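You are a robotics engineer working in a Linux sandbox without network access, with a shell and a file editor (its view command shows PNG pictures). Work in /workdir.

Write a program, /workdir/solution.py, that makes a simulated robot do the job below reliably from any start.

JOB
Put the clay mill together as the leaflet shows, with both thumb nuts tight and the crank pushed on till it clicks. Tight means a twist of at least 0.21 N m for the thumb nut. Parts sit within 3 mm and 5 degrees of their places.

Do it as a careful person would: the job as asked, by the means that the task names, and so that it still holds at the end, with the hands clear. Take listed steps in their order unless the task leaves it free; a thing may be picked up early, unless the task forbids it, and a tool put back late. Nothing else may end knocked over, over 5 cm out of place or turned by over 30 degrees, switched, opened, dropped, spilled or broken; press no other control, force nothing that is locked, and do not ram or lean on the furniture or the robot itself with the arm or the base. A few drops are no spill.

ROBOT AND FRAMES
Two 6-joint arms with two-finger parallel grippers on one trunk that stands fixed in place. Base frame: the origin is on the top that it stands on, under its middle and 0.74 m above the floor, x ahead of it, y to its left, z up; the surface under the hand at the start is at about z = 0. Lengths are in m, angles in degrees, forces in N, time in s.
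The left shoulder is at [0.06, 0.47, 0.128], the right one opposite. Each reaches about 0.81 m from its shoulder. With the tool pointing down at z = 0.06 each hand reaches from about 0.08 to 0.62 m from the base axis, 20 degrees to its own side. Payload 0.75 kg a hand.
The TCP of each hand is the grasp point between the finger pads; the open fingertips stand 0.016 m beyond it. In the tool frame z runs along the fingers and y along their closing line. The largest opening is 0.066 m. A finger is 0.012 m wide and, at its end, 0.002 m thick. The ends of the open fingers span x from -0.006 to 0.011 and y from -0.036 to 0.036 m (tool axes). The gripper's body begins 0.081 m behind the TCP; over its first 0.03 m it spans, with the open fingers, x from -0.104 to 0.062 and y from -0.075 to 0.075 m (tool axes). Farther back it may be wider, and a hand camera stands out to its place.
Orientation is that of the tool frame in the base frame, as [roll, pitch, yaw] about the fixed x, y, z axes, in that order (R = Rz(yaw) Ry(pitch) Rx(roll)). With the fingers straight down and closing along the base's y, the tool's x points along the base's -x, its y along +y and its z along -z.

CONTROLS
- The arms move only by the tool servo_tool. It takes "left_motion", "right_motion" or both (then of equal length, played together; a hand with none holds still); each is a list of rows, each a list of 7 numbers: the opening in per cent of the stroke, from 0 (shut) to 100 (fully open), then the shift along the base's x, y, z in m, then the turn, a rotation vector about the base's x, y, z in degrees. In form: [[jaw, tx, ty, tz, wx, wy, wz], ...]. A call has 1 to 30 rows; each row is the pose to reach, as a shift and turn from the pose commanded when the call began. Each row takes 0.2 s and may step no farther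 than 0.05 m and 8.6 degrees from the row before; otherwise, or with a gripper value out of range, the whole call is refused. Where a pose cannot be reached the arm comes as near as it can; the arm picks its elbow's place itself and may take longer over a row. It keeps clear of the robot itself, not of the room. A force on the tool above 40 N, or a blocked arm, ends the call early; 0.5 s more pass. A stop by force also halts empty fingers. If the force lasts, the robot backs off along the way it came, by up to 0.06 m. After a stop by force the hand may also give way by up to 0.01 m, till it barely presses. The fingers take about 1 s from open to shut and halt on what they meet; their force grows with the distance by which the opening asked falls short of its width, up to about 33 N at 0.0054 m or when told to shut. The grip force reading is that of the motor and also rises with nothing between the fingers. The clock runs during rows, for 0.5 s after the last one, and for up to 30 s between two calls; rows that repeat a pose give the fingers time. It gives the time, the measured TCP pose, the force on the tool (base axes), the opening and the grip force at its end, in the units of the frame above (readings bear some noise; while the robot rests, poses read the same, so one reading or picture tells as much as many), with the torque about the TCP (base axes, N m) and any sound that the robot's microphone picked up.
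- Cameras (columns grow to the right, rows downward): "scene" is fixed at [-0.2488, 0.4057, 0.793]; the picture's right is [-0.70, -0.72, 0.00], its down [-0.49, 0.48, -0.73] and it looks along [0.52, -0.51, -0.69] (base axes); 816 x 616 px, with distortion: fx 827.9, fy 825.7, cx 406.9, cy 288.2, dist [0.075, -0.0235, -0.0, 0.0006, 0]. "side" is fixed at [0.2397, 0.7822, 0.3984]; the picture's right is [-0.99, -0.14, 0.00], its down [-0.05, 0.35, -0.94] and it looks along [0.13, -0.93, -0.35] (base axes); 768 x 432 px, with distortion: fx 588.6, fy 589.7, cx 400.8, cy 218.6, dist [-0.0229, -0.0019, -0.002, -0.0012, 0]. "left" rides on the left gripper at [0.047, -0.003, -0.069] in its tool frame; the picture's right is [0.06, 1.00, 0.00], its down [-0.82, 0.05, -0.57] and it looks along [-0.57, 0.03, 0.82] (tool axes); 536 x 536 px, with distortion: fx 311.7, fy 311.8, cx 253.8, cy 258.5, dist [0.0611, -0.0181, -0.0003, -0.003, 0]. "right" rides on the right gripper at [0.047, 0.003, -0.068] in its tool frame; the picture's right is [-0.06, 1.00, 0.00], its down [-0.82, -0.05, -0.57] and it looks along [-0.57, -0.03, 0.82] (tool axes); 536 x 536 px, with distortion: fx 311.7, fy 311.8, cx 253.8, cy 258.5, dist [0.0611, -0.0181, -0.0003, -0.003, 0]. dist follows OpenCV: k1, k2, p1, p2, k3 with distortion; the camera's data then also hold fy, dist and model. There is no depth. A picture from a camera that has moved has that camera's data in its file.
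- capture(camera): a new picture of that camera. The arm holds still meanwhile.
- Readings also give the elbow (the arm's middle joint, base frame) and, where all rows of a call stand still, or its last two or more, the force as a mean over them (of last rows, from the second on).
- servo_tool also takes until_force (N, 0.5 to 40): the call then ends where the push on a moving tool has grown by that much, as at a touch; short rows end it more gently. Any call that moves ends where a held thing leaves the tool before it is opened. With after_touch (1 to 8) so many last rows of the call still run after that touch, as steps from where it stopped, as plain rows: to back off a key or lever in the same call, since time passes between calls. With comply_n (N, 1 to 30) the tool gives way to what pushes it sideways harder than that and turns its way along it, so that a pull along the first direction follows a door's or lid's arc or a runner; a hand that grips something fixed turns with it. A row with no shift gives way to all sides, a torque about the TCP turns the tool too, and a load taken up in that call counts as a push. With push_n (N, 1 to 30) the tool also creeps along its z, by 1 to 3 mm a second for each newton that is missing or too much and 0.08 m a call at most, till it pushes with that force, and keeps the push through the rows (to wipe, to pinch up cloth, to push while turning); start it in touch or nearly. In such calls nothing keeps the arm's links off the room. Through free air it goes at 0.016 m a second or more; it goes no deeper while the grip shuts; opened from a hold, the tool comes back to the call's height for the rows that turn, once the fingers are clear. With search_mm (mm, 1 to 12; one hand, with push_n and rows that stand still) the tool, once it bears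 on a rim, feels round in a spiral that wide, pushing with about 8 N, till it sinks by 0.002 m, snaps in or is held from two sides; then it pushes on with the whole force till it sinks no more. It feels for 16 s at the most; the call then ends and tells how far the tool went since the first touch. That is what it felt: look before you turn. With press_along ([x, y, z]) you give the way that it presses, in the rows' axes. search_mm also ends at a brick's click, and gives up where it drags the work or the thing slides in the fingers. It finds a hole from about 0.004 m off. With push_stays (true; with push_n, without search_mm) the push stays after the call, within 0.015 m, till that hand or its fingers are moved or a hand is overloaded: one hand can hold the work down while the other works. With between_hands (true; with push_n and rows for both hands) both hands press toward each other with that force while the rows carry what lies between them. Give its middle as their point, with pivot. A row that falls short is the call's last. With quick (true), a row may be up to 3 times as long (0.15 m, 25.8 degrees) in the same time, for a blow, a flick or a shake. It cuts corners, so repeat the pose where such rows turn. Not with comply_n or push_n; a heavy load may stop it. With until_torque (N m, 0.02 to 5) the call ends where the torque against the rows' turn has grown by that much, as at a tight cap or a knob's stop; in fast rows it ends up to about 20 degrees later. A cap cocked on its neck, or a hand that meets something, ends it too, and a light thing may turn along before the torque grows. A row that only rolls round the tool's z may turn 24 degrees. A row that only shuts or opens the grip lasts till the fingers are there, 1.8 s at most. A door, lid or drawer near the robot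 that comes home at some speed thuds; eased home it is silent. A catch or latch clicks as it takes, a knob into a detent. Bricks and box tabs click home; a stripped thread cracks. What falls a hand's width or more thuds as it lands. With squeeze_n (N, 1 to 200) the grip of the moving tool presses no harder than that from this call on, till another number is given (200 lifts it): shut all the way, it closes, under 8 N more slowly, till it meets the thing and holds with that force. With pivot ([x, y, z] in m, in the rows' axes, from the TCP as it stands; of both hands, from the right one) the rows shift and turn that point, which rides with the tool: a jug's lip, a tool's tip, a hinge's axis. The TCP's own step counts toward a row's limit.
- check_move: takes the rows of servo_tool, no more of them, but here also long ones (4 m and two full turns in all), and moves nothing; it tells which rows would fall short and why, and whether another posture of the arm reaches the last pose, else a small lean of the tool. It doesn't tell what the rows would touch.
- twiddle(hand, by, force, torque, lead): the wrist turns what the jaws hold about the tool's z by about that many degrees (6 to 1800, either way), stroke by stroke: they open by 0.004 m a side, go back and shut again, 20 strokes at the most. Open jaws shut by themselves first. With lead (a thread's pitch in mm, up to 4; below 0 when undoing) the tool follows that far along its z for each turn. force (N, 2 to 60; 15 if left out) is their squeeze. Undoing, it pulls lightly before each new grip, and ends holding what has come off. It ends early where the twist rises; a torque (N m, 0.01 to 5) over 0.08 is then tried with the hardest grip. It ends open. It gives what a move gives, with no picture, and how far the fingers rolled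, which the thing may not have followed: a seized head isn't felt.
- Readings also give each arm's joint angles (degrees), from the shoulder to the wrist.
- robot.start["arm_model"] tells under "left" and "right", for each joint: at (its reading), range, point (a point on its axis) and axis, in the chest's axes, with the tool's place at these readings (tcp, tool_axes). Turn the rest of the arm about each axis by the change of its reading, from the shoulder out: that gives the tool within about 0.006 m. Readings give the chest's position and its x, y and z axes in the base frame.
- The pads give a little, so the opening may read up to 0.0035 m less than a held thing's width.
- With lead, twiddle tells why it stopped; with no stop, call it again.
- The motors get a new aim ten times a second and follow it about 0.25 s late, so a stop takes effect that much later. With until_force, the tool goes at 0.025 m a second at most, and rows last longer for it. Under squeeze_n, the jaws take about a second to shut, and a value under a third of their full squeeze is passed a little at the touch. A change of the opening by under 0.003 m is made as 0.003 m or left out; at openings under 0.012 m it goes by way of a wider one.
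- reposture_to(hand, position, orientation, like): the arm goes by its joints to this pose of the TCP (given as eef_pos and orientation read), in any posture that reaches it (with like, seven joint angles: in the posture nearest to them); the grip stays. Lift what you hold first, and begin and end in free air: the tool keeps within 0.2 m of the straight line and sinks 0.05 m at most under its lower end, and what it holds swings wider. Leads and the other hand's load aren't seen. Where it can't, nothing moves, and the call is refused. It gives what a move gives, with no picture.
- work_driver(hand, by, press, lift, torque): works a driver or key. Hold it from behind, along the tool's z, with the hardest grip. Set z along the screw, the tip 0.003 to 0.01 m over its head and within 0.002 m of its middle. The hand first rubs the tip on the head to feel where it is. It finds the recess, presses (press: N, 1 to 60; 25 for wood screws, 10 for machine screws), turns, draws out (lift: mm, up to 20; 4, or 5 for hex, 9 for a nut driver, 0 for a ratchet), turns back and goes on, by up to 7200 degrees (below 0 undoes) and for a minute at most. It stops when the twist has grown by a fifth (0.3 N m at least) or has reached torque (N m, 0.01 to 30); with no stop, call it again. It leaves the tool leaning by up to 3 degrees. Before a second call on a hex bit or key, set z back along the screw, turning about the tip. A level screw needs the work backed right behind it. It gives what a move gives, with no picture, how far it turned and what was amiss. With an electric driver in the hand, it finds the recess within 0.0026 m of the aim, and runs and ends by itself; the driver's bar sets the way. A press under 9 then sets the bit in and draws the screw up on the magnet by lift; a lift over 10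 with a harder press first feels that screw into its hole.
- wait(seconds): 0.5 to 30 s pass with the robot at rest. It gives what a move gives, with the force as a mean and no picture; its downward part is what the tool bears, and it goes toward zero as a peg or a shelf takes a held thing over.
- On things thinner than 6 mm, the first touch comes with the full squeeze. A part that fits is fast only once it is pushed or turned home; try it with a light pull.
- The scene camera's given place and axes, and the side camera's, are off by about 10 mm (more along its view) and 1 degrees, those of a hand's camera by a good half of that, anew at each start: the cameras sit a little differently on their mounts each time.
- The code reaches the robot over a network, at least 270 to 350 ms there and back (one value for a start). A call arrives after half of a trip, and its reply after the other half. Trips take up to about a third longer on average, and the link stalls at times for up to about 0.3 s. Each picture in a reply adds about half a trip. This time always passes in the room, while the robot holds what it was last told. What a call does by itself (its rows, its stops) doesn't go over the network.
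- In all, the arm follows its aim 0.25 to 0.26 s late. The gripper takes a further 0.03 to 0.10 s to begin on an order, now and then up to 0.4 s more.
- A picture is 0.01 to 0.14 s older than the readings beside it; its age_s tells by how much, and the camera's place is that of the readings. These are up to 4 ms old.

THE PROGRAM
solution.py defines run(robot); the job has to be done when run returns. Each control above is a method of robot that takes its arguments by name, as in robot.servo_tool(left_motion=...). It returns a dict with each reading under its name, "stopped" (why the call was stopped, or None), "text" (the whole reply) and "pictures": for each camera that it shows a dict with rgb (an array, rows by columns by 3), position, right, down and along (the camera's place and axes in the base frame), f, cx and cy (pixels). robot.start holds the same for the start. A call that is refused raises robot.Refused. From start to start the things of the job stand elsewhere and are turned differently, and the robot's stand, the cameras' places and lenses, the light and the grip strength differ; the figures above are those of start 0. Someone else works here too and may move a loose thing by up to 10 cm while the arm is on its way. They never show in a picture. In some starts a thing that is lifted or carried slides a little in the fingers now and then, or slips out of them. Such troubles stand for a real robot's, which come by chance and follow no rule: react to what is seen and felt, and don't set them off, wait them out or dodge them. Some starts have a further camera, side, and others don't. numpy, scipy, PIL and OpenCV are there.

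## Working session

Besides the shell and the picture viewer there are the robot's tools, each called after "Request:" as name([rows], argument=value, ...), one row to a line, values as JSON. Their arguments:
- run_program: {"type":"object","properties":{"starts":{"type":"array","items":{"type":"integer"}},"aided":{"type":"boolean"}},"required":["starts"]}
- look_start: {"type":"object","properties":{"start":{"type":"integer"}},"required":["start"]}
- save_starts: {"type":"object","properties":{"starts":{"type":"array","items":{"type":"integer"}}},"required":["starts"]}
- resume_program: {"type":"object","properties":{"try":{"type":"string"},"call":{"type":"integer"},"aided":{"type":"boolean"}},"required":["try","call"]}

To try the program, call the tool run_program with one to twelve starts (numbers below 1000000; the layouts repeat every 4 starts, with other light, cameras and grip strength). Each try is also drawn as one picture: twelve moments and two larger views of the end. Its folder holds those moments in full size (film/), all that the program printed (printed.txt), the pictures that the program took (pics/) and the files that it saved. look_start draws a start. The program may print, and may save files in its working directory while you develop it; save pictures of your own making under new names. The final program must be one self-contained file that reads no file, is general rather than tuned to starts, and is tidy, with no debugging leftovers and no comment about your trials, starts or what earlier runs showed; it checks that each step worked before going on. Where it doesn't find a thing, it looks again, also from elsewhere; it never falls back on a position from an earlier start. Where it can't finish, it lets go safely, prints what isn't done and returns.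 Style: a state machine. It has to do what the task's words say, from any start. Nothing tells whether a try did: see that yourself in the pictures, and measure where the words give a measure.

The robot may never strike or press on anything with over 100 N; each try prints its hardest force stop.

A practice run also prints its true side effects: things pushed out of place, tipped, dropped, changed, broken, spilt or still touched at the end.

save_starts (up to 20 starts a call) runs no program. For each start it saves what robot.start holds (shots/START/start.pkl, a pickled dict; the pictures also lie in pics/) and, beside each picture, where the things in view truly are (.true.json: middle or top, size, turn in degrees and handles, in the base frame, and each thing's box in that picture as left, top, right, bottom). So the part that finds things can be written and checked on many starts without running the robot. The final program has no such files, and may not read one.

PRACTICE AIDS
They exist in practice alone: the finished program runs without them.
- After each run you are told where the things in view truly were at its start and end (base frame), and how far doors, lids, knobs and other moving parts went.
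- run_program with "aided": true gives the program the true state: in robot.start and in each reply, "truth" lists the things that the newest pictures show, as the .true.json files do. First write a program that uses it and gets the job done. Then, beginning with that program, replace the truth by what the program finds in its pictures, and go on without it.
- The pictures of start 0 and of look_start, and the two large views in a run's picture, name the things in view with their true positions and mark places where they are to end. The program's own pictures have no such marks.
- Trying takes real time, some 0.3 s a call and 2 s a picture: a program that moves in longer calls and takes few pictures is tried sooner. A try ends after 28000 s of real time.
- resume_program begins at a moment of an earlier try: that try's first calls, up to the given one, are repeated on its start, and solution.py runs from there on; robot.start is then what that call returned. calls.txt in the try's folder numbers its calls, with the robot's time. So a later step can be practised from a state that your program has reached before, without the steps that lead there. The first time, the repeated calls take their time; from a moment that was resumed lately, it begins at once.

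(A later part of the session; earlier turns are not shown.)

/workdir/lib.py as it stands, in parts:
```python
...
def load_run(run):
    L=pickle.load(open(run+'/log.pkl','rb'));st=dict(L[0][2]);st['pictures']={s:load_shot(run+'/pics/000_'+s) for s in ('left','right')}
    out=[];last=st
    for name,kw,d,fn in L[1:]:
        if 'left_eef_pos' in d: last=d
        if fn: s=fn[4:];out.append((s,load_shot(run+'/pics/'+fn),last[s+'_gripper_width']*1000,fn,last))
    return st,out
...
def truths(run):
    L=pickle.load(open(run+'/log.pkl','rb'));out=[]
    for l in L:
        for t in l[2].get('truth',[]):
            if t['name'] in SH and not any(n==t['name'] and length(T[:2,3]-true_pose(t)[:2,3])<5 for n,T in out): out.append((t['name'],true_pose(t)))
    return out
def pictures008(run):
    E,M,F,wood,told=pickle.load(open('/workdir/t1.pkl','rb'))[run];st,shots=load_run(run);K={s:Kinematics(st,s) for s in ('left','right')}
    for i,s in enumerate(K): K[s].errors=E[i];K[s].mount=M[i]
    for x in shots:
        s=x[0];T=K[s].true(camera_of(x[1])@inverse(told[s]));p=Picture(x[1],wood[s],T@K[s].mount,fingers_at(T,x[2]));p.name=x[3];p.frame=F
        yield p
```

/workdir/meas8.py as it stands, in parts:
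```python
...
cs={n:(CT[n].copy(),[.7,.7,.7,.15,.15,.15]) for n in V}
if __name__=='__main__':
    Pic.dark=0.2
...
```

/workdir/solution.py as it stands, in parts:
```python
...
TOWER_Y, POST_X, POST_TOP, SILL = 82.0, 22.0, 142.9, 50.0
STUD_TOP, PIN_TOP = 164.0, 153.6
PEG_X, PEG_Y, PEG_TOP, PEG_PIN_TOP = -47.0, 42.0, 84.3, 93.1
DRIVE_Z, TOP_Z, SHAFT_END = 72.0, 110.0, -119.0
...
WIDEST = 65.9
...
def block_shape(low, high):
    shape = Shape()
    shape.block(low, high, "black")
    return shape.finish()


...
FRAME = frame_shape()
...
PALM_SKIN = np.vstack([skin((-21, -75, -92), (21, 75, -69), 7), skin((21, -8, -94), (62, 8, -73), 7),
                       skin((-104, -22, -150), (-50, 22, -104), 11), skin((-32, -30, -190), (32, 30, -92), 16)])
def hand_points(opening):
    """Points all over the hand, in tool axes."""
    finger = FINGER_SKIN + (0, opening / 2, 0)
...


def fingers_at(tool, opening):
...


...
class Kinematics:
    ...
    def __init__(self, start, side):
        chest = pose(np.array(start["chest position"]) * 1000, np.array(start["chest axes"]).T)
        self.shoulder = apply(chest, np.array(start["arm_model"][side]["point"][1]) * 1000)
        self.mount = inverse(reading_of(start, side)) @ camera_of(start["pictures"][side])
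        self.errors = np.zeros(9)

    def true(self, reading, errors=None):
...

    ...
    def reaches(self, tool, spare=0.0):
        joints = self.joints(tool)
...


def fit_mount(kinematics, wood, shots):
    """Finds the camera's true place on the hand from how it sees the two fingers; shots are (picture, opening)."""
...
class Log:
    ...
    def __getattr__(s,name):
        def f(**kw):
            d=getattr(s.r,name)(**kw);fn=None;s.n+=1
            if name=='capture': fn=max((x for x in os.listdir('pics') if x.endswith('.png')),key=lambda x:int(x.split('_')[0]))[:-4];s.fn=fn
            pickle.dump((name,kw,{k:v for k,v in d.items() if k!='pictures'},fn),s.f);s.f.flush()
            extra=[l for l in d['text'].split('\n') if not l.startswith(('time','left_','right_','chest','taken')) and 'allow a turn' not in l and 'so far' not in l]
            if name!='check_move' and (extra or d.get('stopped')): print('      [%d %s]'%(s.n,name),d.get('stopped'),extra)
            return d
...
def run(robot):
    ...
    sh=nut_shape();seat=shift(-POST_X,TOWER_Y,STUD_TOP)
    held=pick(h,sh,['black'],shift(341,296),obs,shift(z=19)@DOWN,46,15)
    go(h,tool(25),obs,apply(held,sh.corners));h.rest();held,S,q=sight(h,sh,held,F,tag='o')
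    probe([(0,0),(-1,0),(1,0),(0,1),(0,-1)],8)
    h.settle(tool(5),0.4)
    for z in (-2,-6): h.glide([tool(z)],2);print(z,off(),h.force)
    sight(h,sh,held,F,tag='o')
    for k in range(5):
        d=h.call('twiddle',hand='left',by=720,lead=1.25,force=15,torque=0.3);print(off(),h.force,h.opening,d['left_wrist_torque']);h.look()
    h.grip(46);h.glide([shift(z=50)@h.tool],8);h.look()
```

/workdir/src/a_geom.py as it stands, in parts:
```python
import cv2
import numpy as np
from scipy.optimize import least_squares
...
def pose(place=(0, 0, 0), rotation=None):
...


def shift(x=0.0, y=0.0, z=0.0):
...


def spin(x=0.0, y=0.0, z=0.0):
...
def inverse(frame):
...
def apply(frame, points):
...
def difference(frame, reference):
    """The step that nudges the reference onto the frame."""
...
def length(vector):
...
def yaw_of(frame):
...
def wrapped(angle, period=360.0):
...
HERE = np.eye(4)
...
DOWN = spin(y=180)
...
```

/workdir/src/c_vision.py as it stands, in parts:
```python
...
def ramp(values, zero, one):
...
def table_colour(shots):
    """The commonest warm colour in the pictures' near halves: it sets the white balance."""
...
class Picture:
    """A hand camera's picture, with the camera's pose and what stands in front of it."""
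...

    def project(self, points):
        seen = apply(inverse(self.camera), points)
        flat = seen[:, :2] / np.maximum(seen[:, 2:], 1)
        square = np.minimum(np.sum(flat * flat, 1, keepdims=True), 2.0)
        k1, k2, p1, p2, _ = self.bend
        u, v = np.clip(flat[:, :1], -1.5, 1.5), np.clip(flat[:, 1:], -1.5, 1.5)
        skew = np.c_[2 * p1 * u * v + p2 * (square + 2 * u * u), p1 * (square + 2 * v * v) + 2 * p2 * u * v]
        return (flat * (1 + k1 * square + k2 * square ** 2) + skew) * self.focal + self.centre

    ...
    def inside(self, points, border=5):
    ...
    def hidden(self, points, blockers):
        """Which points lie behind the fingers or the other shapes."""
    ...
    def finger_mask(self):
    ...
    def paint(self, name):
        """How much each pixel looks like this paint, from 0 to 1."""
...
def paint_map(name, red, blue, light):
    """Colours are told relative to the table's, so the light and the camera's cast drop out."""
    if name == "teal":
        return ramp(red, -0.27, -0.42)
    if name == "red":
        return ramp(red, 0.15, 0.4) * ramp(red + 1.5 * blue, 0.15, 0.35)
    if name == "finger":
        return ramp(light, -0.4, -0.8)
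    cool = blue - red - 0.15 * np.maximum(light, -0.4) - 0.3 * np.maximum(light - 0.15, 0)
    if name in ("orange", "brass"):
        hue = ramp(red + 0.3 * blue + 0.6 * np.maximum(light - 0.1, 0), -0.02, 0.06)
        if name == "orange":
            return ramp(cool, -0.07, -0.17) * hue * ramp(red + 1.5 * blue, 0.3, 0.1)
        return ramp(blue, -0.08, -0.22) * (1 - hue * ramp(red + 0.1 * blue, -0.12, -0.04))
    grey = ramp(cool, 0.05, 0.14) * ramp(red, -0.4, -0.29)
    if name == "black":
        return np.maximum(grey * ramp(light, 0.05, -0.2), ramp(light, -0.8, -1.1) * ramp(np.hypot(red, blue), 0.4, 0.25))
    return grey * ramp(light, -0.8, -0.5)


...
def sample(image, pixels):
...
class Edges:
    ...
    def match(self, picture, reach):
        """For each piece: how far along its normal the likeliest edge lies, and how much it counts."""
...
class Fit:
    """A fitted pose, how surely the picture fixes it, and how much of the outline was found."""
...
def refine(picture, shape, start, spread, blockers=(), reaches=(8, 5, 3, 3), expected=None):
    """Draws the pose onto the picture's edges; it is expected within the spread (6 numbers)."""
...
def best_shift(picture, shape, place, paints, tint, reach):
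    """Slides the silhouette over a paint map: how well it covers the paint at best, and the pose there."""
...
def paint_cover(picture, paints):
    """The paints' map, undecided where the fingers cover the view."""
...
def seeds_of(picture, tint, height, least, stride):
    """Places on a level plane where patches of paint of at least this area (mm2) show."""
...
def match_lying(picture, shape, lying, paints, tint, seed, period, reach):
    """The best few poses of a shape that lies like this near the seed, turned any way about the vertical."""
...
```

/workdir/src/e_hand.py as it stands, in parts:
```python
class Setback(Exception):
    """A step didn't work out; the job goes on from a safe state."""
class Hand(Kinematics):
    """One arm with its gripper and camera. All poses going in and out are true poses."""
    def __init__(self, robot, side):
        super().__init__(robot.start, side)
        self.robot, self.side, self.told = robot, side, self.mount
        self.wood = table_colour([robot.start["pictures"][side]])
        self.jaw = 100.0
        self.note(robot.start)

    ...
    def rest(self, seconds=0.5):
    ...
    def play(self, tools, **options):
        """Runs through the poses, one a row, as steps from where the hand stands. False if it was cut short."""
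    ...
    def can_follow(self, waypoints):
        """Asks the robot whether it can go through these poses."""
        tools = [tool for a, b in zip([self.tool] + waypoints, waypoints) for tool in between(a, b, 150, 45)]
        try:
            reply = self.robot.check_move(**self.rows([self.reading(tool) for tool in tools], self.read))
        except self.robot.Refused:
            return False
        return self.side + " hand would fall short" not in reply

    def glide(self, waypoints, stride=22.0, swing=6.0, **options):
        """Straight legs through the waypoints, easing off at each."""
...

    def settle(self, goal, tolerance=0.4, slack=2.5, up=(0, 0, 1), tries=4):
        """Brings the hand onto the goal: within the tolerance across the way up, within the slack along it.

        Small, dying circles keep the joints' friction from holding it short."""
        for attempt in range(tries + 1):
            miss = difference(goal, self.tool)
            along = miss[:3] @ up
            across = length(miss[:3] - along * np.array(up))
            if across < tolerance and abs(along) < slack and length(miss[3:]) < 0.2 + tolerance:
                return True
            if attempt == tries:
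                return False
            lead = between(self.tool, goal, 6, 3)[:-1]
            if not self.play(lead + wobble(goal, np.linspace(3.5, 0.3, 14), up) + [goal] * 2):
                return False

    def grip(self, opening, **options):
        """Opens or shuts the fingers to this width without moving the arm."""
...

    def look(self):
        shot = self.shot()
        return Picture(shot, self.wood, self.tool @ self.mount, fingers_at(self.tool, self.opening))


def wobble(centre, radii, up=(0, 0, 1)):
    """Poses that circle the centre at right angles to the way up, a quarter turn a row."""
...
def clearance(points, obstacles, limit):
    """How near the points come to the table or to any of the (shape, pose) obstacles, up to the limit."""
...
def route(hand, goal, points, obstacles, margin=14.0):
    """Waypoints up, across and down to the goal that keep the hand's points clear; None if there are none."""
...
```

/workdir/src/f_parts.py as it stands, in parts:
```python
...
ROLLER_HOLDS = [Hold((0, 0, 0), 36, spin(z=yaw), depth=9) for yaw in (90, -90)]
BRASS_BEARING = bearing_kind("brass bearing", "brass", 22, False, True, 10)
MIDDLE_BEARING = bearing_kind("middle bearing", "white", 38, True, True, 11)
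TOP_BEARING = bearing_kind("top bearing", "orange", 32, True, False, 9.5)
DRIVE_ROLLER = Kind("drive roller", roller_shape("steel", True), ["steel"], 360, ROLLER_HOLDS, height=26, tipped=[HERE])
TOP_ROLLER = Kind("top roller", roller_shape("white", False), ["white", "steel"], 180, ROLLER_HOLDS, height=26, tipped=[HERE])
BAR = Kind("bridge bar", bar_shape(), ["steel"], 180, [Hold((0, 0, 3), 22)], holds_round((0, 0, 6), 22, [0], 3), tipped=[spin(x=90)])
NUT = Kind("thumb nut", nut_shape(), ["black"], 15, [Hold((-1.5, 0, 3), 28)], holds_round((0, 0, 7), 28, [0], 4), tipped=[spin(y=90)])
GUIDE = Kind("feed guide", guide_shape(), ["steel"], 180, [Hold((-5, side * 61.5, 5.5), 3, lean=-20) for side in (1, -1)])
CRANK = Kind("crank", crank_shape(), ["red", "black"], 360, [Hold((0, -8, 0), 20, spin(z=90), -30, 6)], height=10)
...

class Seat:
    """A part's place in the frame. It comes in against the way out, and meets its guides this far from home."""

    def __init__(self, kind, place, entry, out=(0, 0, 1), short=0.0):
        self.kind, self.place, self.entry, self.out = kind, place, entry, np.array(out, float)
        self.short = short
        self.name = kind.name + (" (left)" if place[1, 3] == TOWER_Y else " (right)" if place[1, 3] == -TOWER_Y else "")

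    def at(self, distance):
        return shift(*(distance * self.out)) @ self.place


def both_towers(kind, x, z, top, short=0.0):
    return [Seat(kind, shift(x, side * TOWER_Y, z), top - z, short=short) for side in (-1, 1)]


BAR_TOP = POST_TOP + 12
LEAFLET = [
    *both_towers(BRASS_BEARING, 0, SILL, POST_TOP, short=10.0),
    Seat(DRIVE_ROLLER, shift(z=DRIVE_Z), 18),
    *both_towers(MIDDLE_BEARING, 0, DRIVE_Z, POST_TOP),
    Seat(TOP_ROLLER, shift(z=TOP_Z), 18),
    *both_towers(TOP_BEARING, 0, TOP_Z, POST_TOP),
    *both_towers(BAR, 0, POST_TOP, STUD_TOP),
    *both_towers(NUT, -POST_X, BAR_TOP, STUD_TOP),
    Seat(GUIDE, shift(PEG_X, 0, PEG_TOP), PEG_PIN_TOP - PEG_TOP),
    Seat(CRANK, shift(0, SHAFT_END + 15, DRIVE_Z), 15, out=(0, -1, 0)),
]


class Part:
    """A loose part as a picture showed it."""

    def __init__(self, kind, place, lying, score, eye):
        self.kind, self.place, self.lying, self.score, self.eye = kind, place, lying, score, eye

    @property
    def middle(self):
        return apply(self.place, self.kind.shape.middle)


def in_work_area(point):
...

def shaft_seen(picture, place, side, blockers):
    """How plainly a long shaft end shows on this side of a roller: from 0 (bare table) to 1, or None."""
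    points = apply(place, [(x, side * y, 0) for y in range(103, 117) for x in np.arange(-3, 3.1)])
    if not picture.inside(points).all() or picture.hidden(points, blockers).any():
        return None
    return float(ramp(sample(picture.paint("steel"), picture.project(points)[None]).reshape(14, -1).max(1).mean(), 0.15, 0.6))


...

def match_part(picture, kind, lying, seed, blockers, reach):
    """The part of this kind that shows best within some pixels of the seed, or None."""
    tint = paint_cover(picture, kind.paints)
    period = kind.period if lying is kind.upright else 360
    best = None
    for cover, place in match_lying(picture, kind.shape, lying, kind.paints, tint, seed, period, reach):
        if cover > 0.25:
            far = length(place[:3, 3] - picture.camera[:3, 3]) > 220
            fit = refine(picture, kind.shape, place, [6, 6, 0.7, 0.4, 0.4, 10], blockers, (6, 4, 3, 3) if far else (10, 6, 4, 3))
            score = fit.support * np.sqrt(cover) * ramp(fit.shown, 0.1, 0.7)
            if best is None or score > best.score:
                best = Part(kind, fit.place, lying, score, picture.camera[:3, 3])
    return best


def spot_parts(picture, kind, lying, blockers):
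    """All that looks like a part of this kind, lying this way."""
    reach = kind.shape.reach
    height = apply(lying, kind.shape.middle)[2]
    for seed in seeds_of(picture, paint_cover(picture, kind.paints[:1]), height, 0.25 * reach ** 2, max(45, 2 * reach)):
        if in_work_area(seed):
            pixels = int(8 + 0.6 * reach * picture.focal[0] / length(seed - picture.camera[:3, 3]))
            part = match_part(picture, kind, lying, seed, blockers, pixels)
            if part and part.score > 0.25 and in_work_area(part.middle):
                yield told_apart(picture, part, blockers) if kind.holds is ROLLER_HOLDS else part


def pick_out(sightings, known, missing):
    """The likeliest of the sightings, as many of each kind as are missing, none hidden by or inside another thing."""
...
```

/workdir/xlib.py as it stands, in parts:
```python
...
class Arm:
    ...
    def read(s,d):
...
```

```bash
cd /workdir; export OPENBLAS_NUM_THREADS=1; python - <<'E'
import re
s=open('src/f_parts.py').read()
a=s.index('def shaft_seen');b=s.index('def match_part')
s=s[:a]+'''def shown_at(picture, image, points, blockers):
    """The map's values at those of the points that the picture shows."""
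    points = points[picture.inside(points)]
    points = points[~picture.hidden(points, blockers)]
    return sample(image, picture.project(points)[None])[0] if len(points) else np.zeros(0)


def long_end(picture, place, side, blockers):
    """Whether a roller's shaft runs on at this side: from -1 (bare table) to 1; 0 where it can't be seen."""
    strips = [shown_at(picture, picture.paint("steel"), apply(place, [(x, side * y, 0) for y in range(105, 117)]), blockers)
              for x in (-13, -2.5, 0, 2.5, 13)]
    if min(map(len, strips)) < 8:
        return 0.0
    steel = [strip.mean() for strip in strips]
    return float((2 * ramp(max(steel[1:4]), 0.15, 0.6) - 1) * ramp(max(steel[0], steel[4]), 0.6, 0.3))


def told_apart(picture, part, blockers):
    """The steel roller shines in bands, and has a long end: weighs a roller's score and turns it the right way."""
    body = apply(part.place, [(x, y, 0) for x in range(-13, 14, 2) for y in range(-50, 51, 10)])
    light = shown_at(picture, picture.logs[..., 2].copy(), body, blockers)
    sheen = ramp(np.ptp(np.percentile(light, [10, 90])), 0.16, 0.28) if len(light) > 40 else 0.5
    if part.kind is TOP_ROLLER:
        part.score *= 1 - 0.8 * sheen
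        return part
    evidence = long_end(picture, part.place, -1, blockers) - long_end(picture, part.place, 1, blockers)
    part.score *= (0.2 + 0.8 * sheen) * (0.8 + 0.35 * abs(evidence))
    if evidence < 0:
        part.place = part.place @ spin(z=180)
    return part


'''+s[b:]
a=s.index('class Seat');b=s.index('class Part')
s=s[:a]+'''class Seat:
    """A part's place in the frame. Coming from its gate, against the way out, it meets its guides at the entry."""

    def __init__(self, kind, place, entry, gate, out=(0, 0, 1)):
        self.kind, self.place, self.entry = kind, place, entry
        self.gate, self.out = np.array(gate, float), np.array(out, float)
        self.name = kind.name + {TOWER_Y: " (left)", -TOWER_Y: " (right)"}.get(place[1, 3], "")

    def at(self, distance):
        return shift(*(distance * self.out)) @ self.place


def both_towers(kind, x, z, top):
    return [Seat(kind, shift(x, side * TOWER_Y, z), top - z, (0, 0, STUD_TOP + 18 - z)) for side in (-1, 1)]


BAR_TOP = POST_TOP + 12
LEAFLET = [
    *both_towers(BRASS_BEARING, 0, SILL, POST_TOP),
    Seat(DRIVE_ROLLER, shift(z=DRIVE_Z), 18, (0, 0, STUD_TOP + 18 - DRIVE_Z)),
    *both_towers(MIDDLE_BEARING, 0, DRIVE_Z, POST_TOP),
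    Seat(TOP_ROLLER, shift(z=TOP_Z), 18, (0, 0, STUD_TOP + 18 - TOP_Z)),
    *both_towers(TOP_BEARING, 0, TOP_Z, POST_TOP),
    *both_towers(BAR, 0, POST_TOP, STUD_TOP),
    *both_towers(NUT, -POST_X, BAR_TOP, STUD_TOP),
    Seat(GUIDE, shift(PEG_X, 0, PEG_TOP), PEG_PIN_TOP - PEG_TOP, (-22, 0, 32)),
    Seat(CRANK, shift(0, SHAFT_END + 15, DRIVE_Z), 15, (0, -40, 0), out=(0, -1, 0)),
]


'''+s[b:]
open('src/f_parts.py','w').write(s)

s=open('src/c_vision.py').read()
s=s.replace('''    def project(self, points):''','''    def in_axes(self, frame):
        """The same picture, with all poses told in this frame's axes."""
        moved, back = copy.copy(self), inverse(frame)
        moved.camera, moved.fingers = back @ self.camera, [(shape, back @ place) for shape, place in self.fingers]
        return moved

    def project(self, points):''',1)
s=s.replace('''    if name == "finger":
''','''    if name == "wood":
        return ramp(np.hypot(red, blue), 0.16, 0.1) * ramp(light, -1.1, -0.9)
    if name == "finger":
''',1)
open('src/c_vision.py','w').write(s)
s=open('src/a_geom.py').read()
s=s.replace('import cv2\n','import copy\nfrom collections import Counter\nfrom enum import Enum\n\nimport cv2\n',1)
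open('src/a_geom.py','w').write(s)

s=open('src/e_hand.py').read()
s=s.replace('''    def settle(self''','''    def move(self, goal, stride=22.0, tolerance=4.0):
        """Goes straight to the goal, and once more if the soft joints left the hand well off it."""
        for _ in range(2):
            if not self.glide([goal], stride):
                raise Setback(f"the {self.side} arm stopped on its way: {self.reply['stopped'] or 'out of reach'}")
            if length(difference(goal, self.tool)[:3]) < tolerance:
                return

    def settle(self''',1)
s=s.replace('''    def look(self):
        shot = self.shot()
        return Picture(shot, self.wood, self.tool @ self.mount, fingers_at(self.tool, self.opening))
''','''    def picture(self, shot, reading, opening):
        tool = self.true(reading)
        return Picture(shot, self.wood, tool @ self.mount, fingers_at(tool, opening))

    def look(self):
        return self.picture(self.shot(), self.read, self.opening)
''',1)
s=s.replace('''        self.jaw = 100.0
''','''        self.sign = 1 if side == "left" else -1
        self.jaw = 100.0
''',1)
open('src/e_hand.py','w').write(s)
E
cat > src/g_plan.py <<'E'


# ---------------------------------------------------------------------------
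# The bench: what stands where, and which hand takes which part how
# ---------------------------------------------------------------------------

HOVER, FINGER_GAP = 55.0, 8.0
TABLE_GRID = np.array([(x, y, 0) for x in range(60, 570, 10) for y in range(-560, 570, 10)], float)
ROBOT_FEET = [(block_shape((-70, -70, 0), (70, 70, 60)), shift(60, y)) for y in (-470, 470)]
ROBOT_FEET.append((block_shape((-55, -55, 0), (55, 55, 700)), HERE))


class Move:
    """One part taken by one hand, for a seat or for another place on the table."""

    def __init__(self, hand, part, symmetry, hold, ease):
        self.hand, self.part, self.symmetry, self.hold, self.ease = hand, part, symmetry, hold, ease
        self.seat = self.spot = None

    @property
    def tool(self):
        return self.part.place @ self.symmetry @ self.hold.tool


class Bench:
    """What is known of the table and the things on it."""

    def __init__(self, hands, frame):
        self.hands, self.frame = hands, frame
        self.loose, self.fitted = [], []
        self.bare = np.zeros(len(TABLE_GRID), bool)
        self.failures = Counter()

    def assembly(self, frame=None):
        frame = self.frame if frame is None else frame
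        return [(FRAME, frame)] + [(seat.kind.shape, frame @ seat.place) for seat in self.fitted]

    def things(self, without=None):
        return self.assembly() + [(part.kind.shape, part.place) for part in self.loose if part is not without]

    def obstacles(self, without=None):
        return self.things(without) + ROBOT_FEET

    def missing(self):
        """How many parts of each kind are neither fitted nor known to lie somewhere."""
        return Counter(seat.kind for seat in LEAFLET) - Counter(thing.kind for thing in self.loose + self.fitted)

    def note_bare(self, picture):
        near = np.flatnonzero(picture.inside(TABLE_GRID) & (np.linalg.norm(TABLE_GRID - picture.camera[:3, 3], axis=1) < 550))
        if len(near):
            wood = np.where(picture.finger_mask(), np.float32(0), picture.paint("wood"))
            self.bare[near] |= sample(wood, picture.project(TABLE_GRID[near])[None])[0] > 0.5

    def take_up(self, part):
        self.loose.remove(part)
        if part.kind.holds is not ROLLER_HOLDS:
            self.bare |= np.linalg.norm(TABLE_GRID[:, :2] - part.middle[:2], axis=1) < part.kind.shape.reach + 10

    def ease(self, hand, tool, width, obstacles):
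        """How well the hand can come down to this pose on the table: the higher the better, None if it can't."""
        way = [tool @ shift(z=-back) for back in (0, 20, HOVER)]
        if tool[2, 2] > -0.62 or not all(hand.reaches(step, 3) for step in way + [shift(z=HOVER) @ tool]):
            return None
        points, palm = hand_points(width + 2 * FINGER_GAP), apply(tool, PALM_SKIN)
        if apply(tool, points)[:, 2].min() < 0.5 or palm[:, 2].min() < 8:
            return None
        room = min(clearance(apply(step, points), obstacles, 16) for step in way)
        if room < 4:
            return None
        joints = hand.joints(tool)
        return (room - 25 * (1 + tool[2, 2]) - 0.03 * abs(joints[5]) - 0.15 * max(0, 65 - joints[2])
                - 0.3 * max(0, palm[:, 0].max() - 540))

    def fetches(self, hand, parts, holds):
        """All ways for the hand to take one of the parts, the easiest first."""
        moves = []
        for part in parts:
            others = self.obstacles(part)
            for hold in holds:
                for symmetry in part.kind.symmetries:
                    ease = self.ease(hand, part.place @ symmetry @ hold.tool, hold.width, others)
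                    if ease is not None:
                        ease -= 6 * self.failures[hand, hold, id(symmetry)]
                        moves.append(Move(hand, part, symmetry, hold, ease))
        return sorted(moves, key=lambda move: -move.ease)

    def fitters(self, seat):
        """The hands and holds that reach the seat, with how much the elbow has to spare."""
        found = []
        for hand in self.hands:
            for hold in seat.kind.holds:
                tools = [self.frame @ place @ hold.tool for place in (seat.place, shift(*seat.gate) @ seat.place)]
                if all(hand.reaches(tool, 4) for tool in tools + [shift(z=12) @ tools[1]]):
                    joints = hand.joints(tools[1])
                    found.append((hand, hold, 0.3 * min(joints[2], 80) - 0.03 * abs(joints[5])))
        return found

    def direct_moves(self, seat, parts):
        moves = []
        for hand, hold, spare in self.fitters(seat):
            for move in self.fetches(hand, [part for part in parts if part.lying is part.kind.upright], [hold]):
                move.seat, move.ease = seat, move.ease + spare
                moves.append(move)
        return sorted(moves, key=lambda move: -move.ease)

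    def free_spots(self, kind, hands, without):
        """Bare places on the table that all these hands reach, the roomiest and handiest first."""
        obstacles, spots = self.obstacles(without), []
        for x, y, _ in TABLE_GRID[(TABLE_GRID[:, :2] % 20 == 0).all(1) & (TABLE_GRID[:, 0] < 470)]:
            above = shift(x, y, 90) @ DOWN
            elbows = [hand.joints(above)[2] for hand in hands]
            under = np.hypot(TABLE_GRID[:, 0] - x, TABLE_GRID[:, 1] - y) < kind.shape.reach + 12
            if min(elbows) > 34 and max(elbows) < 125 and self.bare[under].mean() > 0.95:
                room = clearance(np.array([(x, y, 6.0)]), obstacles, kind.shape.reach + 60) - kind.shape.reach
                if room > 12:
                    spots.append((0.3 * room + 0.5 * min(*elbows, 70), x, y))
        return [shift(x, y) for _, x, y in sorted(spots, reverse=True)[:40]]

    def set_downs(self, hand, hold, kind, lying, fitters, without):
        """Places where the hand can put a part so held, and from where one of the fitters can take it."""
        obstacles, found = self.obstacles(without), []
        for fitter, fitting, _ in fitters:
            for spot in self.free_spots(kind, {hand, fitter}, without):
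                for yaw in range(0, 360, 30):
                    place = spot @ spin(z=yaw) @ lying
                    putting = self.ease(hand, place @ hold.tool, hold.width, obstacles)
                    if putting is not None:
                        takings = [self.ease(fitter, place @ symmetry @ fitting.tool, fitting.width, obstacles)
                                   for symmetry in kind.symmetries[::len(kind.symmetries) // 4 or 1]]
                        takings = [ease for ease in takings if ease is not None] if lying is kind.upright else [0]
                        if takings:
                            found.append((min(putting, max(takings)) + 0.2 * (putting + max(takings)), place))
                if len(found) > 40:
                    break
        return [place for _, place in sorted(found, key=lambda entry: -entry[0])]

    def table_moves(self, seat, parts):
        """Moves that bring a part to where, and how, a hand can take it for its seat."""
        kind, fitters = seat.kind, self.fitters(seat)
        fitters = sorted(fitters, key=lambda fitter: -fitter[2])[:1]
        for lying in [kind.upright] + kind.tipped[:2]:
            holds = [hold for hold in kind.holds + kind.spare if (lying @ hold.tool)[2, 2] < -0.62]
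            wrong = [part for part in parts if lying is kind.upright or part.place[2, 2] < -0.5]
            moves = [move for hand in self.hands for move in self.fetches(hand, wrong, holds)]
            for move in sorted(moves, key=lambda move: -move.ease - 4 * (move.hold in kind.holds))[:6]:
                for place in self.set_downs(move.hand, move.hold, kind, lying, fitters, move.part)[:1]:
                    move.spot, move.lying = place, lying
                    yield move

    def moves(self, seat):
        """The moves that serve the seat, the best first."""
        parts = [part for part in self.loose if part.kind is seat.kind]
        yield from self.direct_moves(seat, parts)[:6]
        yield from self.table_moves(seat, parts)
E
cat > src/h_job.py <<'E'


# ---------------------------------------------------------------------------
# The job, as a state machine
# ---------------------------------------------------------------------------

State = Enum("State", "CALIBRATE SURVEY CHOOSE APPROACH GRASP SET_DOWN CARRY INSERT TIGHTEN CLICK "
                      "RELEASE VERIFY RECOVER FINISH")

# Views for the left hand, mirrored for the right: x, y, z, turn toward the middle, tilt.
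FRAME_VIEWS = [(180, 100, 270, 0, 0), (300, 170, 240, 90, -10), (220, 80, 240, 45, 0), (360, 80, 220, 135, 0)]
TABLE_VIEWS = [(420, 150, 230, 45, 0), (180, 170, 270, 0, 15), (400, 300, 250, 0, 10), (420, 350, 270, 160, 15),
               (260, 450, 230, 0, 15)]
LENS_VIEW, PARKED = (280, 300, 280, 0, 0), (280, 400, 280, 0, 0)
STIFFNESS = 1.25
ENTRY_OFFSETS = [(0, 0), (0, 0), (0.9, 0), (-0.9, 0), (0, 0.9), (0, -0.9)]
THREAD_LEAD, WRIST_STROKE, TIGHT_TWIST = 1.25, 160.0, 0.3
SETBACKS_ALLOWED = 10


def view_of(hand, view):
    x, y, z, yaw, tilt = view
    return shift(x, hand.sign * y, z) @ spin(z=-hand.sign * yaw) @ spin(y=tilt) @ DOWN


def find_frame(picture):
    tint, best = paint_cover(picture, ["teal"]), Fit(HERE)
    for seed in seeds_of(picture, tint, 30, 5000, 400):
        if in_work_area(seed):
            for _, place in match_lying(picture, FRAME, HERE, ["teal"], tint, seed, 360, 50):
                fit = refine(picture, FRAME, place, [15, 15, 15, 4, 4, 10], reaches=(14, 10, 7, 5, 3, 3))
                best = max(best, fit, key=lambda other: other.support)
    return best.place if best.support > 0.6 and best.shown > 0.45 else None


class Job:
    def __init__(self, robot):
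        self.hands = [Hand(robot, side) for side in ("right", "left")]
        self.hand = self.hands[0]
        self.bench = self.move = self.held = self.sighted = None
        self.todo = list(LEAFLET)
        self.setbacks = Counter()

    def run(self, state=State.CALIBRATE):
        while state:
            try:
                state = getattr(self, state.name.lower())()
            except Setback as setback:
                state = self.set_back(state, setback)

    def set_back(self, state, setback):
        name = self.todo[0].name if self.todo else "the end"
        print(f"Setback at {name}, in {state.name}: {setback}")
        self.setbacks[name] += 1
        if state is State.FINISH:
            return None
        if self.setbacks[name] > SETBACKS_ALLOWED:
            return State.FINISH
        return State.RECOVER if self.bench else State.CALIBRATE

    # ----- Moving about -----

    def use(self, hand):
        """Only one hand is over the work at a time."""
        if hand is not self.hand:
            self.go(view_of(self.hand, PARKED))
            self.hand = hand
            hand.rest()

    def way_to(self, hand, goal):
        points = hand_points(hand.opening)
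        if self.held is not None:
            points = np.vstack([points, apply(self.held, self.move.part.kind.skin)])
        obstacles = self.bench.obstacles() if self.bench else []
        return route(hand, goal, points, obstacles, 20) or route(hand, goal, points, obstacles, 10)

    def go(self, goal):
        waypoints = self.way_to(self.hand, goal)
        if waypoints is None:
            raise Setback("there is no clear way")
        for waypoint in waypoints:
            self.hand.move(waypoint)

    # ----- Finding things -----

    def calibrate(self):
        """Finds the frame, and from it what the arms' readings and the cameras are off by."""
        for hand in self.hands:
            hand.rest()
            hand.move(view_of(hand, PARKED))
        sightings, self.shots = [], []
        for hand in self.hands:
            self.use(hand)
            self.go(view_of(hand, LENS_VIEW))
            shots = []
            for opening in (26, WIDEST):
                hand.grip(opening)
                hand.rest()
                shots.append((hand.shot(), hand.opening))
            self.shots.append((hand, shots[1][0], hand.read, hand.opening))
            hand.wood = table_colour([shot for shot, _ in shots])
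            hand.mount, _ = fit_mount(hand, hand.wood, shots)
            for view in FRAME_VIEWS + TABLE_VIEWS:
                self.go(view_of(hand, view))
                self.shots.append((hand, hand.shot(), hand.read, hand.opening))
                picture = hand.picture(*self.shots[-1][1:])
                frame = find_frame(picture)
                if frame is not None:
                    sightings.append((hand.side, hand.read, inverse(picture.camera) @ frame))
                    guess = shift(*frame[:2, 3]) @ spin(z=yaw_of(frame))
            if sum(side == hand.side for side, _, _ in sightings) < 2:
                raise Setback(f"the {hand.side} camera doesn't find the frame")
        errors, mounts, frame, _ = calibrate({hand.side: hand for hand in self.hands}, sightings, guess)
        for hand, error, mount in zip(self.hands, errors, mounts):
            hand.errors, hand.mount = error, mount
        self.bench = Bench(self.hands, frame)
        self.take_stock(hand.picture(*shot) for hand, *shot in self.shots)
        return State.CHOOSE

    def take_stock(self, pictures, tipped=False):
        """Looks through the pictures for the parts whose place isn't known."""
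        missing, sightings = self.bench.missing(), []
        for picture in pictures:
            self.bench.note_bare(picture)
            for kind in missing:
                for lying in [kind.upright] + kind.tipped * tipped:
                    sightings += spot_parts(picture, kind, lying, self.bench.things())
        self.bench.loose += pick_out(sightings, self.bench.things(), missing)

    def tour(self, hand, views):
        self.use(hand)
        hand.grip(WIDEST)
        for tool in views:
            if hand.reaches(tool, 3) and self.way_to(hand, tool):
                self.go(tool)
                yield hand.look()

    def survey(self):
        """Looks for a missing part: first round where it was last, then all over the table."""
        kind, hand = self.todo[0].kind, self.hand
        if self.move:
            x, y, _ = hand.tool[:3, 3]
            self.take_stock(self.tour(hand, [shift(x, y, 215) @ spin(z=yaw) @ DOWN for yaw in (0, -hand.sign * 120)]), True)
        for hand in sorted(self.hands, key=lambda other: other is not self.hand):
            if self.bench.missing()[kind]:
                self.take_stock(self.tour(hand, [view_of(hand, view) for view in FRAME_VIEWS + TABLE_VIEWS]), True)
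        if not any(part.kind is kind for part in self.bench.loose):
            raise Setback("it isn't to be seen")
        return State.CHOOSE

    # ----- Taking a part -----

    def choose(self):
        if not self.todo:
            return State.FINISH
        seat = self.todo[0]
        if not any(part.kind is seat.kind for part in self.bench.loose):
            return State.SURVEY
        for move in self.bench.moves(seat):
            self.use(move.hand)
            waypoints = self.way_to(move.hand, move.tool @ shift(z=-HOVER))
            if waypoints and move.hand.can_follow(waypoints + [move.tool]):
                self.move = move
                return State.APPROACH
        self.bench.loose = [part for part in self.bench.loose if part.kind is not seat.kind]
        raise Setback("no hand can take it")

    def find_again(self):
        """Looks at the chosen part from close by. The next state if it has moved or is gone, else None."""
        part, picture = self.move.part, self.hand.look()
        others = self.bench.things(part)
        seen = match_part(picture, part.kind, part.lying, part.middle, others, 60, part.place)
        if seen is None or seen.score < 0.3:
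            self.bench.loose.remove(part)
            self.hand.move(self.hand.tool @ shift(z=-30))
            return State.SURVEY
        same = min((seen.place @ symmetry for symmetry in part.kind.symmetries),
                   key=lambda place: length(difference(place, part.place)[3:]))
        change, part.place = difference(same, part.place), same
        if length(change[:3]) > 12 or length(change[3:]) > 10:
            self.hand.move(self.hand.tool @ shift(z=-20))
            return State.CHOOSE
        return None

    def approach(self):
        self.hand.grip(self.move.hold.width + 2 * FINGER_GAP)
        self.go(self.move.tool @ shift(z=-HOVER))
        return self.find_again() or State.GRASP

    def grasp(self):
        hand, move = self.hand, self.move
        above = move.tool @ shift(z=-26)
        hand.move(above)
        hand.settle(above, 1.0)
        changed = self.find_again()
        if changed:
            return changed
        hand.glide([move.tool @ shift(z=-4)], 6)
        if not hand.settle(move.tool, 0.9, 1.0, tries=6) and length(difference(move.tool, hand.tool)[:3]) > 2.5:
            raise Setback("the fingers don't get down beside it")
        hand.grip(0)
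        hand.rest()
        if not -3.5 < hand.opening - move.hold.width < 2:
            raise Setback(f"the fingers shut to {hand.opening:.1f} mm")
        self.held = inverse(hand.tool) @ move.part.place @ move.symmetry
        self.bench.take_up(move.part)
        hand.move(shift(z=HOVER) @ hand.tool, 8)
        self.check_hold(hand.look())
        return State.CARRY if move.seat else State.SET_DOWN

    def check_hold(self, picture):
        """Finds how the part sits in the fingers now."""
        hand, kind = self.hand, self.move.part.kind
        if hand.opening < self.move.hold.width - 3.5 or hand.opening < 0.7:
            raise Setback("it has slipped out of the fingers")
        picture = picture.in_axes(hand.tool)
        spread = [2, 0.6, 2, 1.0, 1.0 if kind is NUT else 3, 1.0]
        fit = refine(picture, kind.shape, self.held, spread, (), (10, 6, 4, 3, 3))
        self.held = fit.place
        return fit

    def set_down(self):
        """Puts the part on the table for another hand or another hold."""
        hand, move = self.hand, self.move
        self.go(shift(z=HOVER) @ move.spot @ inverse(self.held))
        self.check_hold(hand.look())
        above = shift(z=8) @ move.spot @ inverse(self.held)
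        hand.move(above, 10)
        hand.settle(above, 1.0, 2.0)
        idle = hand.force
        self.feed(move.spot, np.array([0, 0, 1.0]), idle, -1.0, 4.0, 1)
        self.unload(np.array([0, 0, 1.0]), idle)
        place = hand.tool @ self.held
        place = shift(*place[:2, 3]) @ spin(z=yaw_of(place @ inverse(move.lying))) @ move.lying
        self.let_go(hand.tool @ shift(z=-HOVER))
        self.bench.loose.append(Part(move.part.kind, place, move.lying, 1.0, hand.tool[:3, 3]))
        return State.CHOOSE

    def let_go(self, away):
        self.hand.grip(self.move.hold.width + 12)
        self.hand.rest()
        self.held = None
        self.hand.move(away, 8)

    # ----- Fitting a part -----

    def sight(self):
        """One picture tells both where the part sits in the hand and where the frame stands from there."""
        picture = self.hand.look()
        self.check_hold(picture)
        blockers = self.bench.assembly(self.sighted)[1:] + [(self.move.part.kind.shape, self.hand.tool @ self.held)]
        fit = refine(picture, FRAME, self.sighted, [2, 2, 2, 0.5, 0.5, 0.5], blockers, (8, 5, 3, 3), self.bench.frame)
        if fit.support < 0.4:
            raise Setback("the frame can't be made out")
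        self.sighted = fit.place
        return fit

    def tool_for(self, place):
        """Where the hand has to be for the held part to have this place in the frame."""
        return self.sighted @ place @ inverse(self.held)

    def carry(self):
        hand, seat = self.hand, self.move.seat
        self.sighted = self.bench.frame
        if seat.kind is NUT:
            self.held = self.held @ spin(z=-WRIST_STROKE - hand.joints(self.tool_for(seat.place))[5])
        gate = shift(*seat.gate) @ seat.place
        self.go(self.tool_for(gate))
        self.sight()
        hand.settle(self.tool_for(gate), 1.2, 4, seat.out)
        aside = seat.gate - seat.out * (seat.gate @ seat.out)
        hand.move(self.tool_for(shift(*aside) @ seat.at(seat.entry + 10)), 8)
        return State.INSERT

    def distance(self, home, out):
        return float(((self.hand.tool @ self.held)[:3, 3] - home[:3, 3]) @ out)

    def feed(self, home, out, idle, goal, force, patience):
        """Moves the part toward home, circling, with this force at most: till the goal, or till it goes no farther."""
        hand, stalled = self.hand, 0
        distance = self.distance(home, out)
        while distance > goal and stalled < patience:
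            press = (hand.force - idle) @ out
            step = np.clip((force - press) / STIFFNESS, -4, min(8, distance - goal + 2.5))
            radii = np.r_[[2.0 + 1.2 * stalled] * 8, 1.5, 1.0, 0.5, 0.0]
            shares = np.minimum(np.arange(1, 13) / 6, 1)
            circle = wobble(hand.tool, radii, out)
            if not hand.play([shift(*(-share * step * out)) @ tool for share, tool in zip(shares, circle)]):
                raise Setback(f"the arm stopped: {hand.reply['stopped'] or 'out of reach'}")
            last, distance = distance, self.distance(home, out)
            pressing = (hand.force - idle) @ out > 0.6 * force
            stalled = stalled + 1 if last - distance < 0.6 and (pressing or distance < 1) else 0
        return distance

    def unload(self, out, idle):
        """Takes the push off the part, so that the hand stays where it is when it opens."""
        press = np.clip((self.hand.force - idle) @ out, 0, 40)
        self.hand.glide([shift(*(press / STIFFNESS * out)) @ self.hand.tool], 4)

    def line_up(self, offset):
        """Holds the part just outside its entry, in line with its seat."""
        hand, seat = self.hand, self.move.seat
        across = np.cross(seat.out, (1, 0, 0))
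        place = shift(*(offset[0] * np.array([1, 0, 0]) + offset[1] * across)) @ seat.at(seat.entry + 4)
        for _ in range(2):
            hand.settle(self.tool_for(place), 0.6, 1.8, seat.out)
            self.sight()
            if length(difference(self.tool_for(place), hand.tool)[:3]) < 3:
                break
        hand.settle(self.tool_for(place), 0.4, 1.8, seat.out)

    def nearest_allowed(self):
        """How near home the part can be brought before the gripper's body meets the studs."""
        seat, assembly = self.move.seat, self.bench.assembly(self.sighted)
        return next(distance for distance in range(40)
                    if clearance(apply(self.tool_for(seat.at(distance)), PALM_SKIN), assembly, 5) > 2.5 or distance == 39)

    def insert(self):
        hand, seat = self.hand, self.move.seat
        for offset in ENTRY_OFFSETS:
            self.line_up(offset)
            home, out, self.idle = self.sighted @ seat.place, self.sighted[:3, :3] @ seat.out, hand.force
            if seat.kind is NUT:
                self.feed(home, out, self.idle, seat.entry - 3, 5.0, 2)
                if self.start_thread():
                    return State.TIGHTEN
            elif self.feed(home, out, self.idle, seat.entry - 5, 5.0, 4) < seat.entry - 3:
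                if seat.kind is CRANK:
                    return State.CLICK
                nearest = self.nearest_allowed()
                if self.feed(home, out, self.idle, nearest + 0.3, 8.0, 4) < nearest + 2:
                    return State.RELEASE
            self.unload(out, self.idle)
            hand.move(shift(*((seat.entry + 6 - self.distance(home, out)) * out)) @ hand.tool, 6)
        raise Setback("it doesn't go into its seat")

    def roll(self, angle, stride, sink, **options):
        """Turns the hand about the nut's axis (clockwise from above is positive); it may follow the thread."""
        start, nut = self.hand.tool, (self.hand.tool @ self.held)[:3, 3]
        count = int(np.ceil(abs(angle) / stride))
        tools = [shift(*nut) @ shift(z=-sink * turned / 360) @ spin(z=-turned) @ shift(*-nut) @ start
                 for turned in np.linspace(0, angle, count + 1)[1:]]
        return self.hand.play(tools, **options)

    def twist(self):
        return self.hand.reply[self.hand.side + "_wrist_torque"][2]

    def start_thread(self):
        """One stroke under a light push, then a light pull: the nut stays put if its thread has caught."""
        hand, up = self.hand, np.array([0, 0, 1.0])
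        self.roll(WRIST_STROKE - hand.joints(hand.tool)[5], 8, THREAD_LEAD)
        hand.rest()
        self.unload(up, self.idle)
        before = hand.tool
        hand.play(wobble(shift(z=6) @ before, [2] * 6 + [1, 0.5, 0, 0]))
        if hand.tool[2, 3] - before[2, 3] < 2.5:
            hand.glide([shift(z=-6) @ hand.tool], 3)
            return True
        hand.move(shift(z=5) @ hand.tool)
        self.roll(-WRIST_STROKE - hand.joints(hand.tool)[5], 8, 0)
        return False

    def tighten(self):
        hand, seat = self.hand, self.move.seat
        hold = self.move.hold
        for stroke in range(12):
            hand.grip(hold.width + 10)
            self.roll(-WRIST_STROKE - hand.joints(hand.tool)[5], 8, 0)
            nut = self.sighted @ shift(z=max(0.5, seat.entry - 3.5 - 1.1 * stroke)) @ seat.place
            nut = nut @ spin(z=yaw_of(inverse(nut) @ hand.tool @ inverse(hold.tool)))
            hand.settle(nut @ hold.tool, 0.5, 1.0)
            hand.grip(0)
            hand.rest()
            self.held = inverse(hand.tool) @ nut
            self.check_hold(hand.look())
            if not self.roll(2 * WRIST_STROKE, 6, THREAD_LEAD, until_torque=0.12):
                hand.rest()
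                while abs(self.twist()) < TIGHT_TWIST and hand.joints(hand.tool)[5] < WRIST_STROKE:
                    self.roll(3, 1.5, 0)
                    hand.rest()
                if abs(self.twist()) >= TIGHT_TWIST:
                    return State.RELEASE
        raise Setback("it doesn't get tight")

    def click(self):
        hand, seat = self.hand, self.move.seat
        home, out = self.sighted @ seat.place, self.sighted[:3, :3] @ seat.out
        for force in (10, 18, 26, 33):
            self.feed(home, out, self.idle, -2, force, 2)
            if "click" in hand.reply["text"]:
                break
        return State.RELEASE

    def release(self):
        hand, seat = self.hand, self.move.seat
        self.unload(self.sighted[:3, :3] @ seat.out, self.idle)
        rise = max(45, seat.gate[2] - 15)
        self.let_go(shift(z=rise) @ hand.tool if seat.kind.holds[0].tool[2, 2] < -0.99 else hand.tool @ shift(z=-rise))
        return State.VERIFY

    def verify(self):
        seat = self.move.seat
        self.check_seat(self.hand.look(), seat)
        self.bench.fitted.append(self.todo.pop(0))
        return State.CHOOSE

    def check_seat(self, picture, seat):
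        """How far the part is off its seat in the frame's axes, and the fit that tells so."""
        others = [thing for thing, other in zip(self.bench.assembly(self.sighted)[1:], self.bench.fitted) if other is not seat]
        own = (seat.kind.shape, self.sighted @ seat.place)
        frame = refine(picture, FRAME, self.sighted, [2, 2, 2, 0.5, 0.5, 0.5], others + [own], (6, 4, 3)).place
        picture = picture.in_axes(frame)
        blockers = [(FRAME, HERE)] + [(other.kind.shape, other.place) for other in self.bench.fitted if other is not seat]
        fit = refine(picture, seat.kind.shape, seat.place, [*(0.7 + 4 * np.abs(seat.out)), 1, 1, 1], blockers, (8, 5, 3, 3))
        return difference(fit.place, seat.place), fit

    # ----- When things go wrong, and the end -----

    def recover(self):
        return State.FINISH

    def finish(self):
        hand = self.hand
        hand.rest()
        if self.held is not None:
            self.let_go(shift(z=45) @ hand.tool)
        self.go(view_of(hand, PARKED))
        if self.todo:
            print("Not done: " + ", ".join(seat.name for seat in self.todo))
        else:
            print("The clay mill is put together.")
        return None


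def run(robot):
    Job(robot).run()
E
python - <<'E'
s=open('/workdir/src/f_parts.py').read()
a=s.index('def match_part');b=s.index('def spot_parts')
s=s[:a]+'''def match_part(picture, kind, lying, seed, blockers, reach, last=None):
    """The part of this kind that shows best within some pixels of the seed (or of where it last was), or None."""
    tint = paint_cover(picture, kind.paints)
    period = kind.period if lying is kind.upright else 360
    matches = match_lying(picture, kind.shape, lying, kind.paints, tint, seed, period, reach)
    if last is not None:
        matches.append(best_shift(picture, kind.shape, last, kind.paints, tint, 10))
        if kind is DRIVE_ROLLER:
            matches = [match for match in matches if abs(wrapped(yaw_of(match[1]) - yaw_of(last))) < 90]
    best = None
    for cover, place in matches:
        if cover > 0.25:
            far = length(place[:3, 3] - picture.camera[:3, 3]) > 220
            fit = refine(picture, kind.shape, place, [6, 6, 0.7, 0.4, 0.4, 10], blockers, (6, 4, 3, 3) if far else (10, 6, 4, 3))
            score = fit.support * np.sqrt(cover) * ramp(fit.shown, 0.1, 0.7 if last is None else 0.4)
            if best is None or score > best.score:
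                level = shift(*fit.place[:3, 3]) @ spin(z=yaw_of(fit.place @ inverse(lying))) @ pose(rotation=lying[:3, :3])
                best = Part(kind, level, lying, score, picture.camera[:3, 3])
    return best


'''+s[b:]
open('/workdir/src/f_parts.py','w').write(s)
E
cat > dev2.py <<'E'


import os, pickle, time, functools, traceback
np.set_printoptions(precision=2,suppress=True,linewidth=220)
class Log:
    def __init__(s,r):
        s.r=r;s.start=r.start;s.Refused=r.Refused;s.n=0;s.fn='';s.t=0;s.f=open('log.pkl','wb')
        pickle.dump(('start',{},{k:v for k,v in r.start.items() if k!='pictures'},None),s.f)
    def __getattr__(s,name):
        def f(**kw):
            s.n+=1;d=getattr(s.r,name)(**kw);fn=None;s.t=d.get('time',s.t)
            if name=='capture': fn=max((x for x in os.listdir('pics') if x.endswith('.png')),key=lambda x:int(x.split('_')[0]))[:-4];s.fn=fn
            pickle.dump((name,kw,{k:v for k,v in d.items() if k!='pictures'},fn),s.f);s.f.flush()
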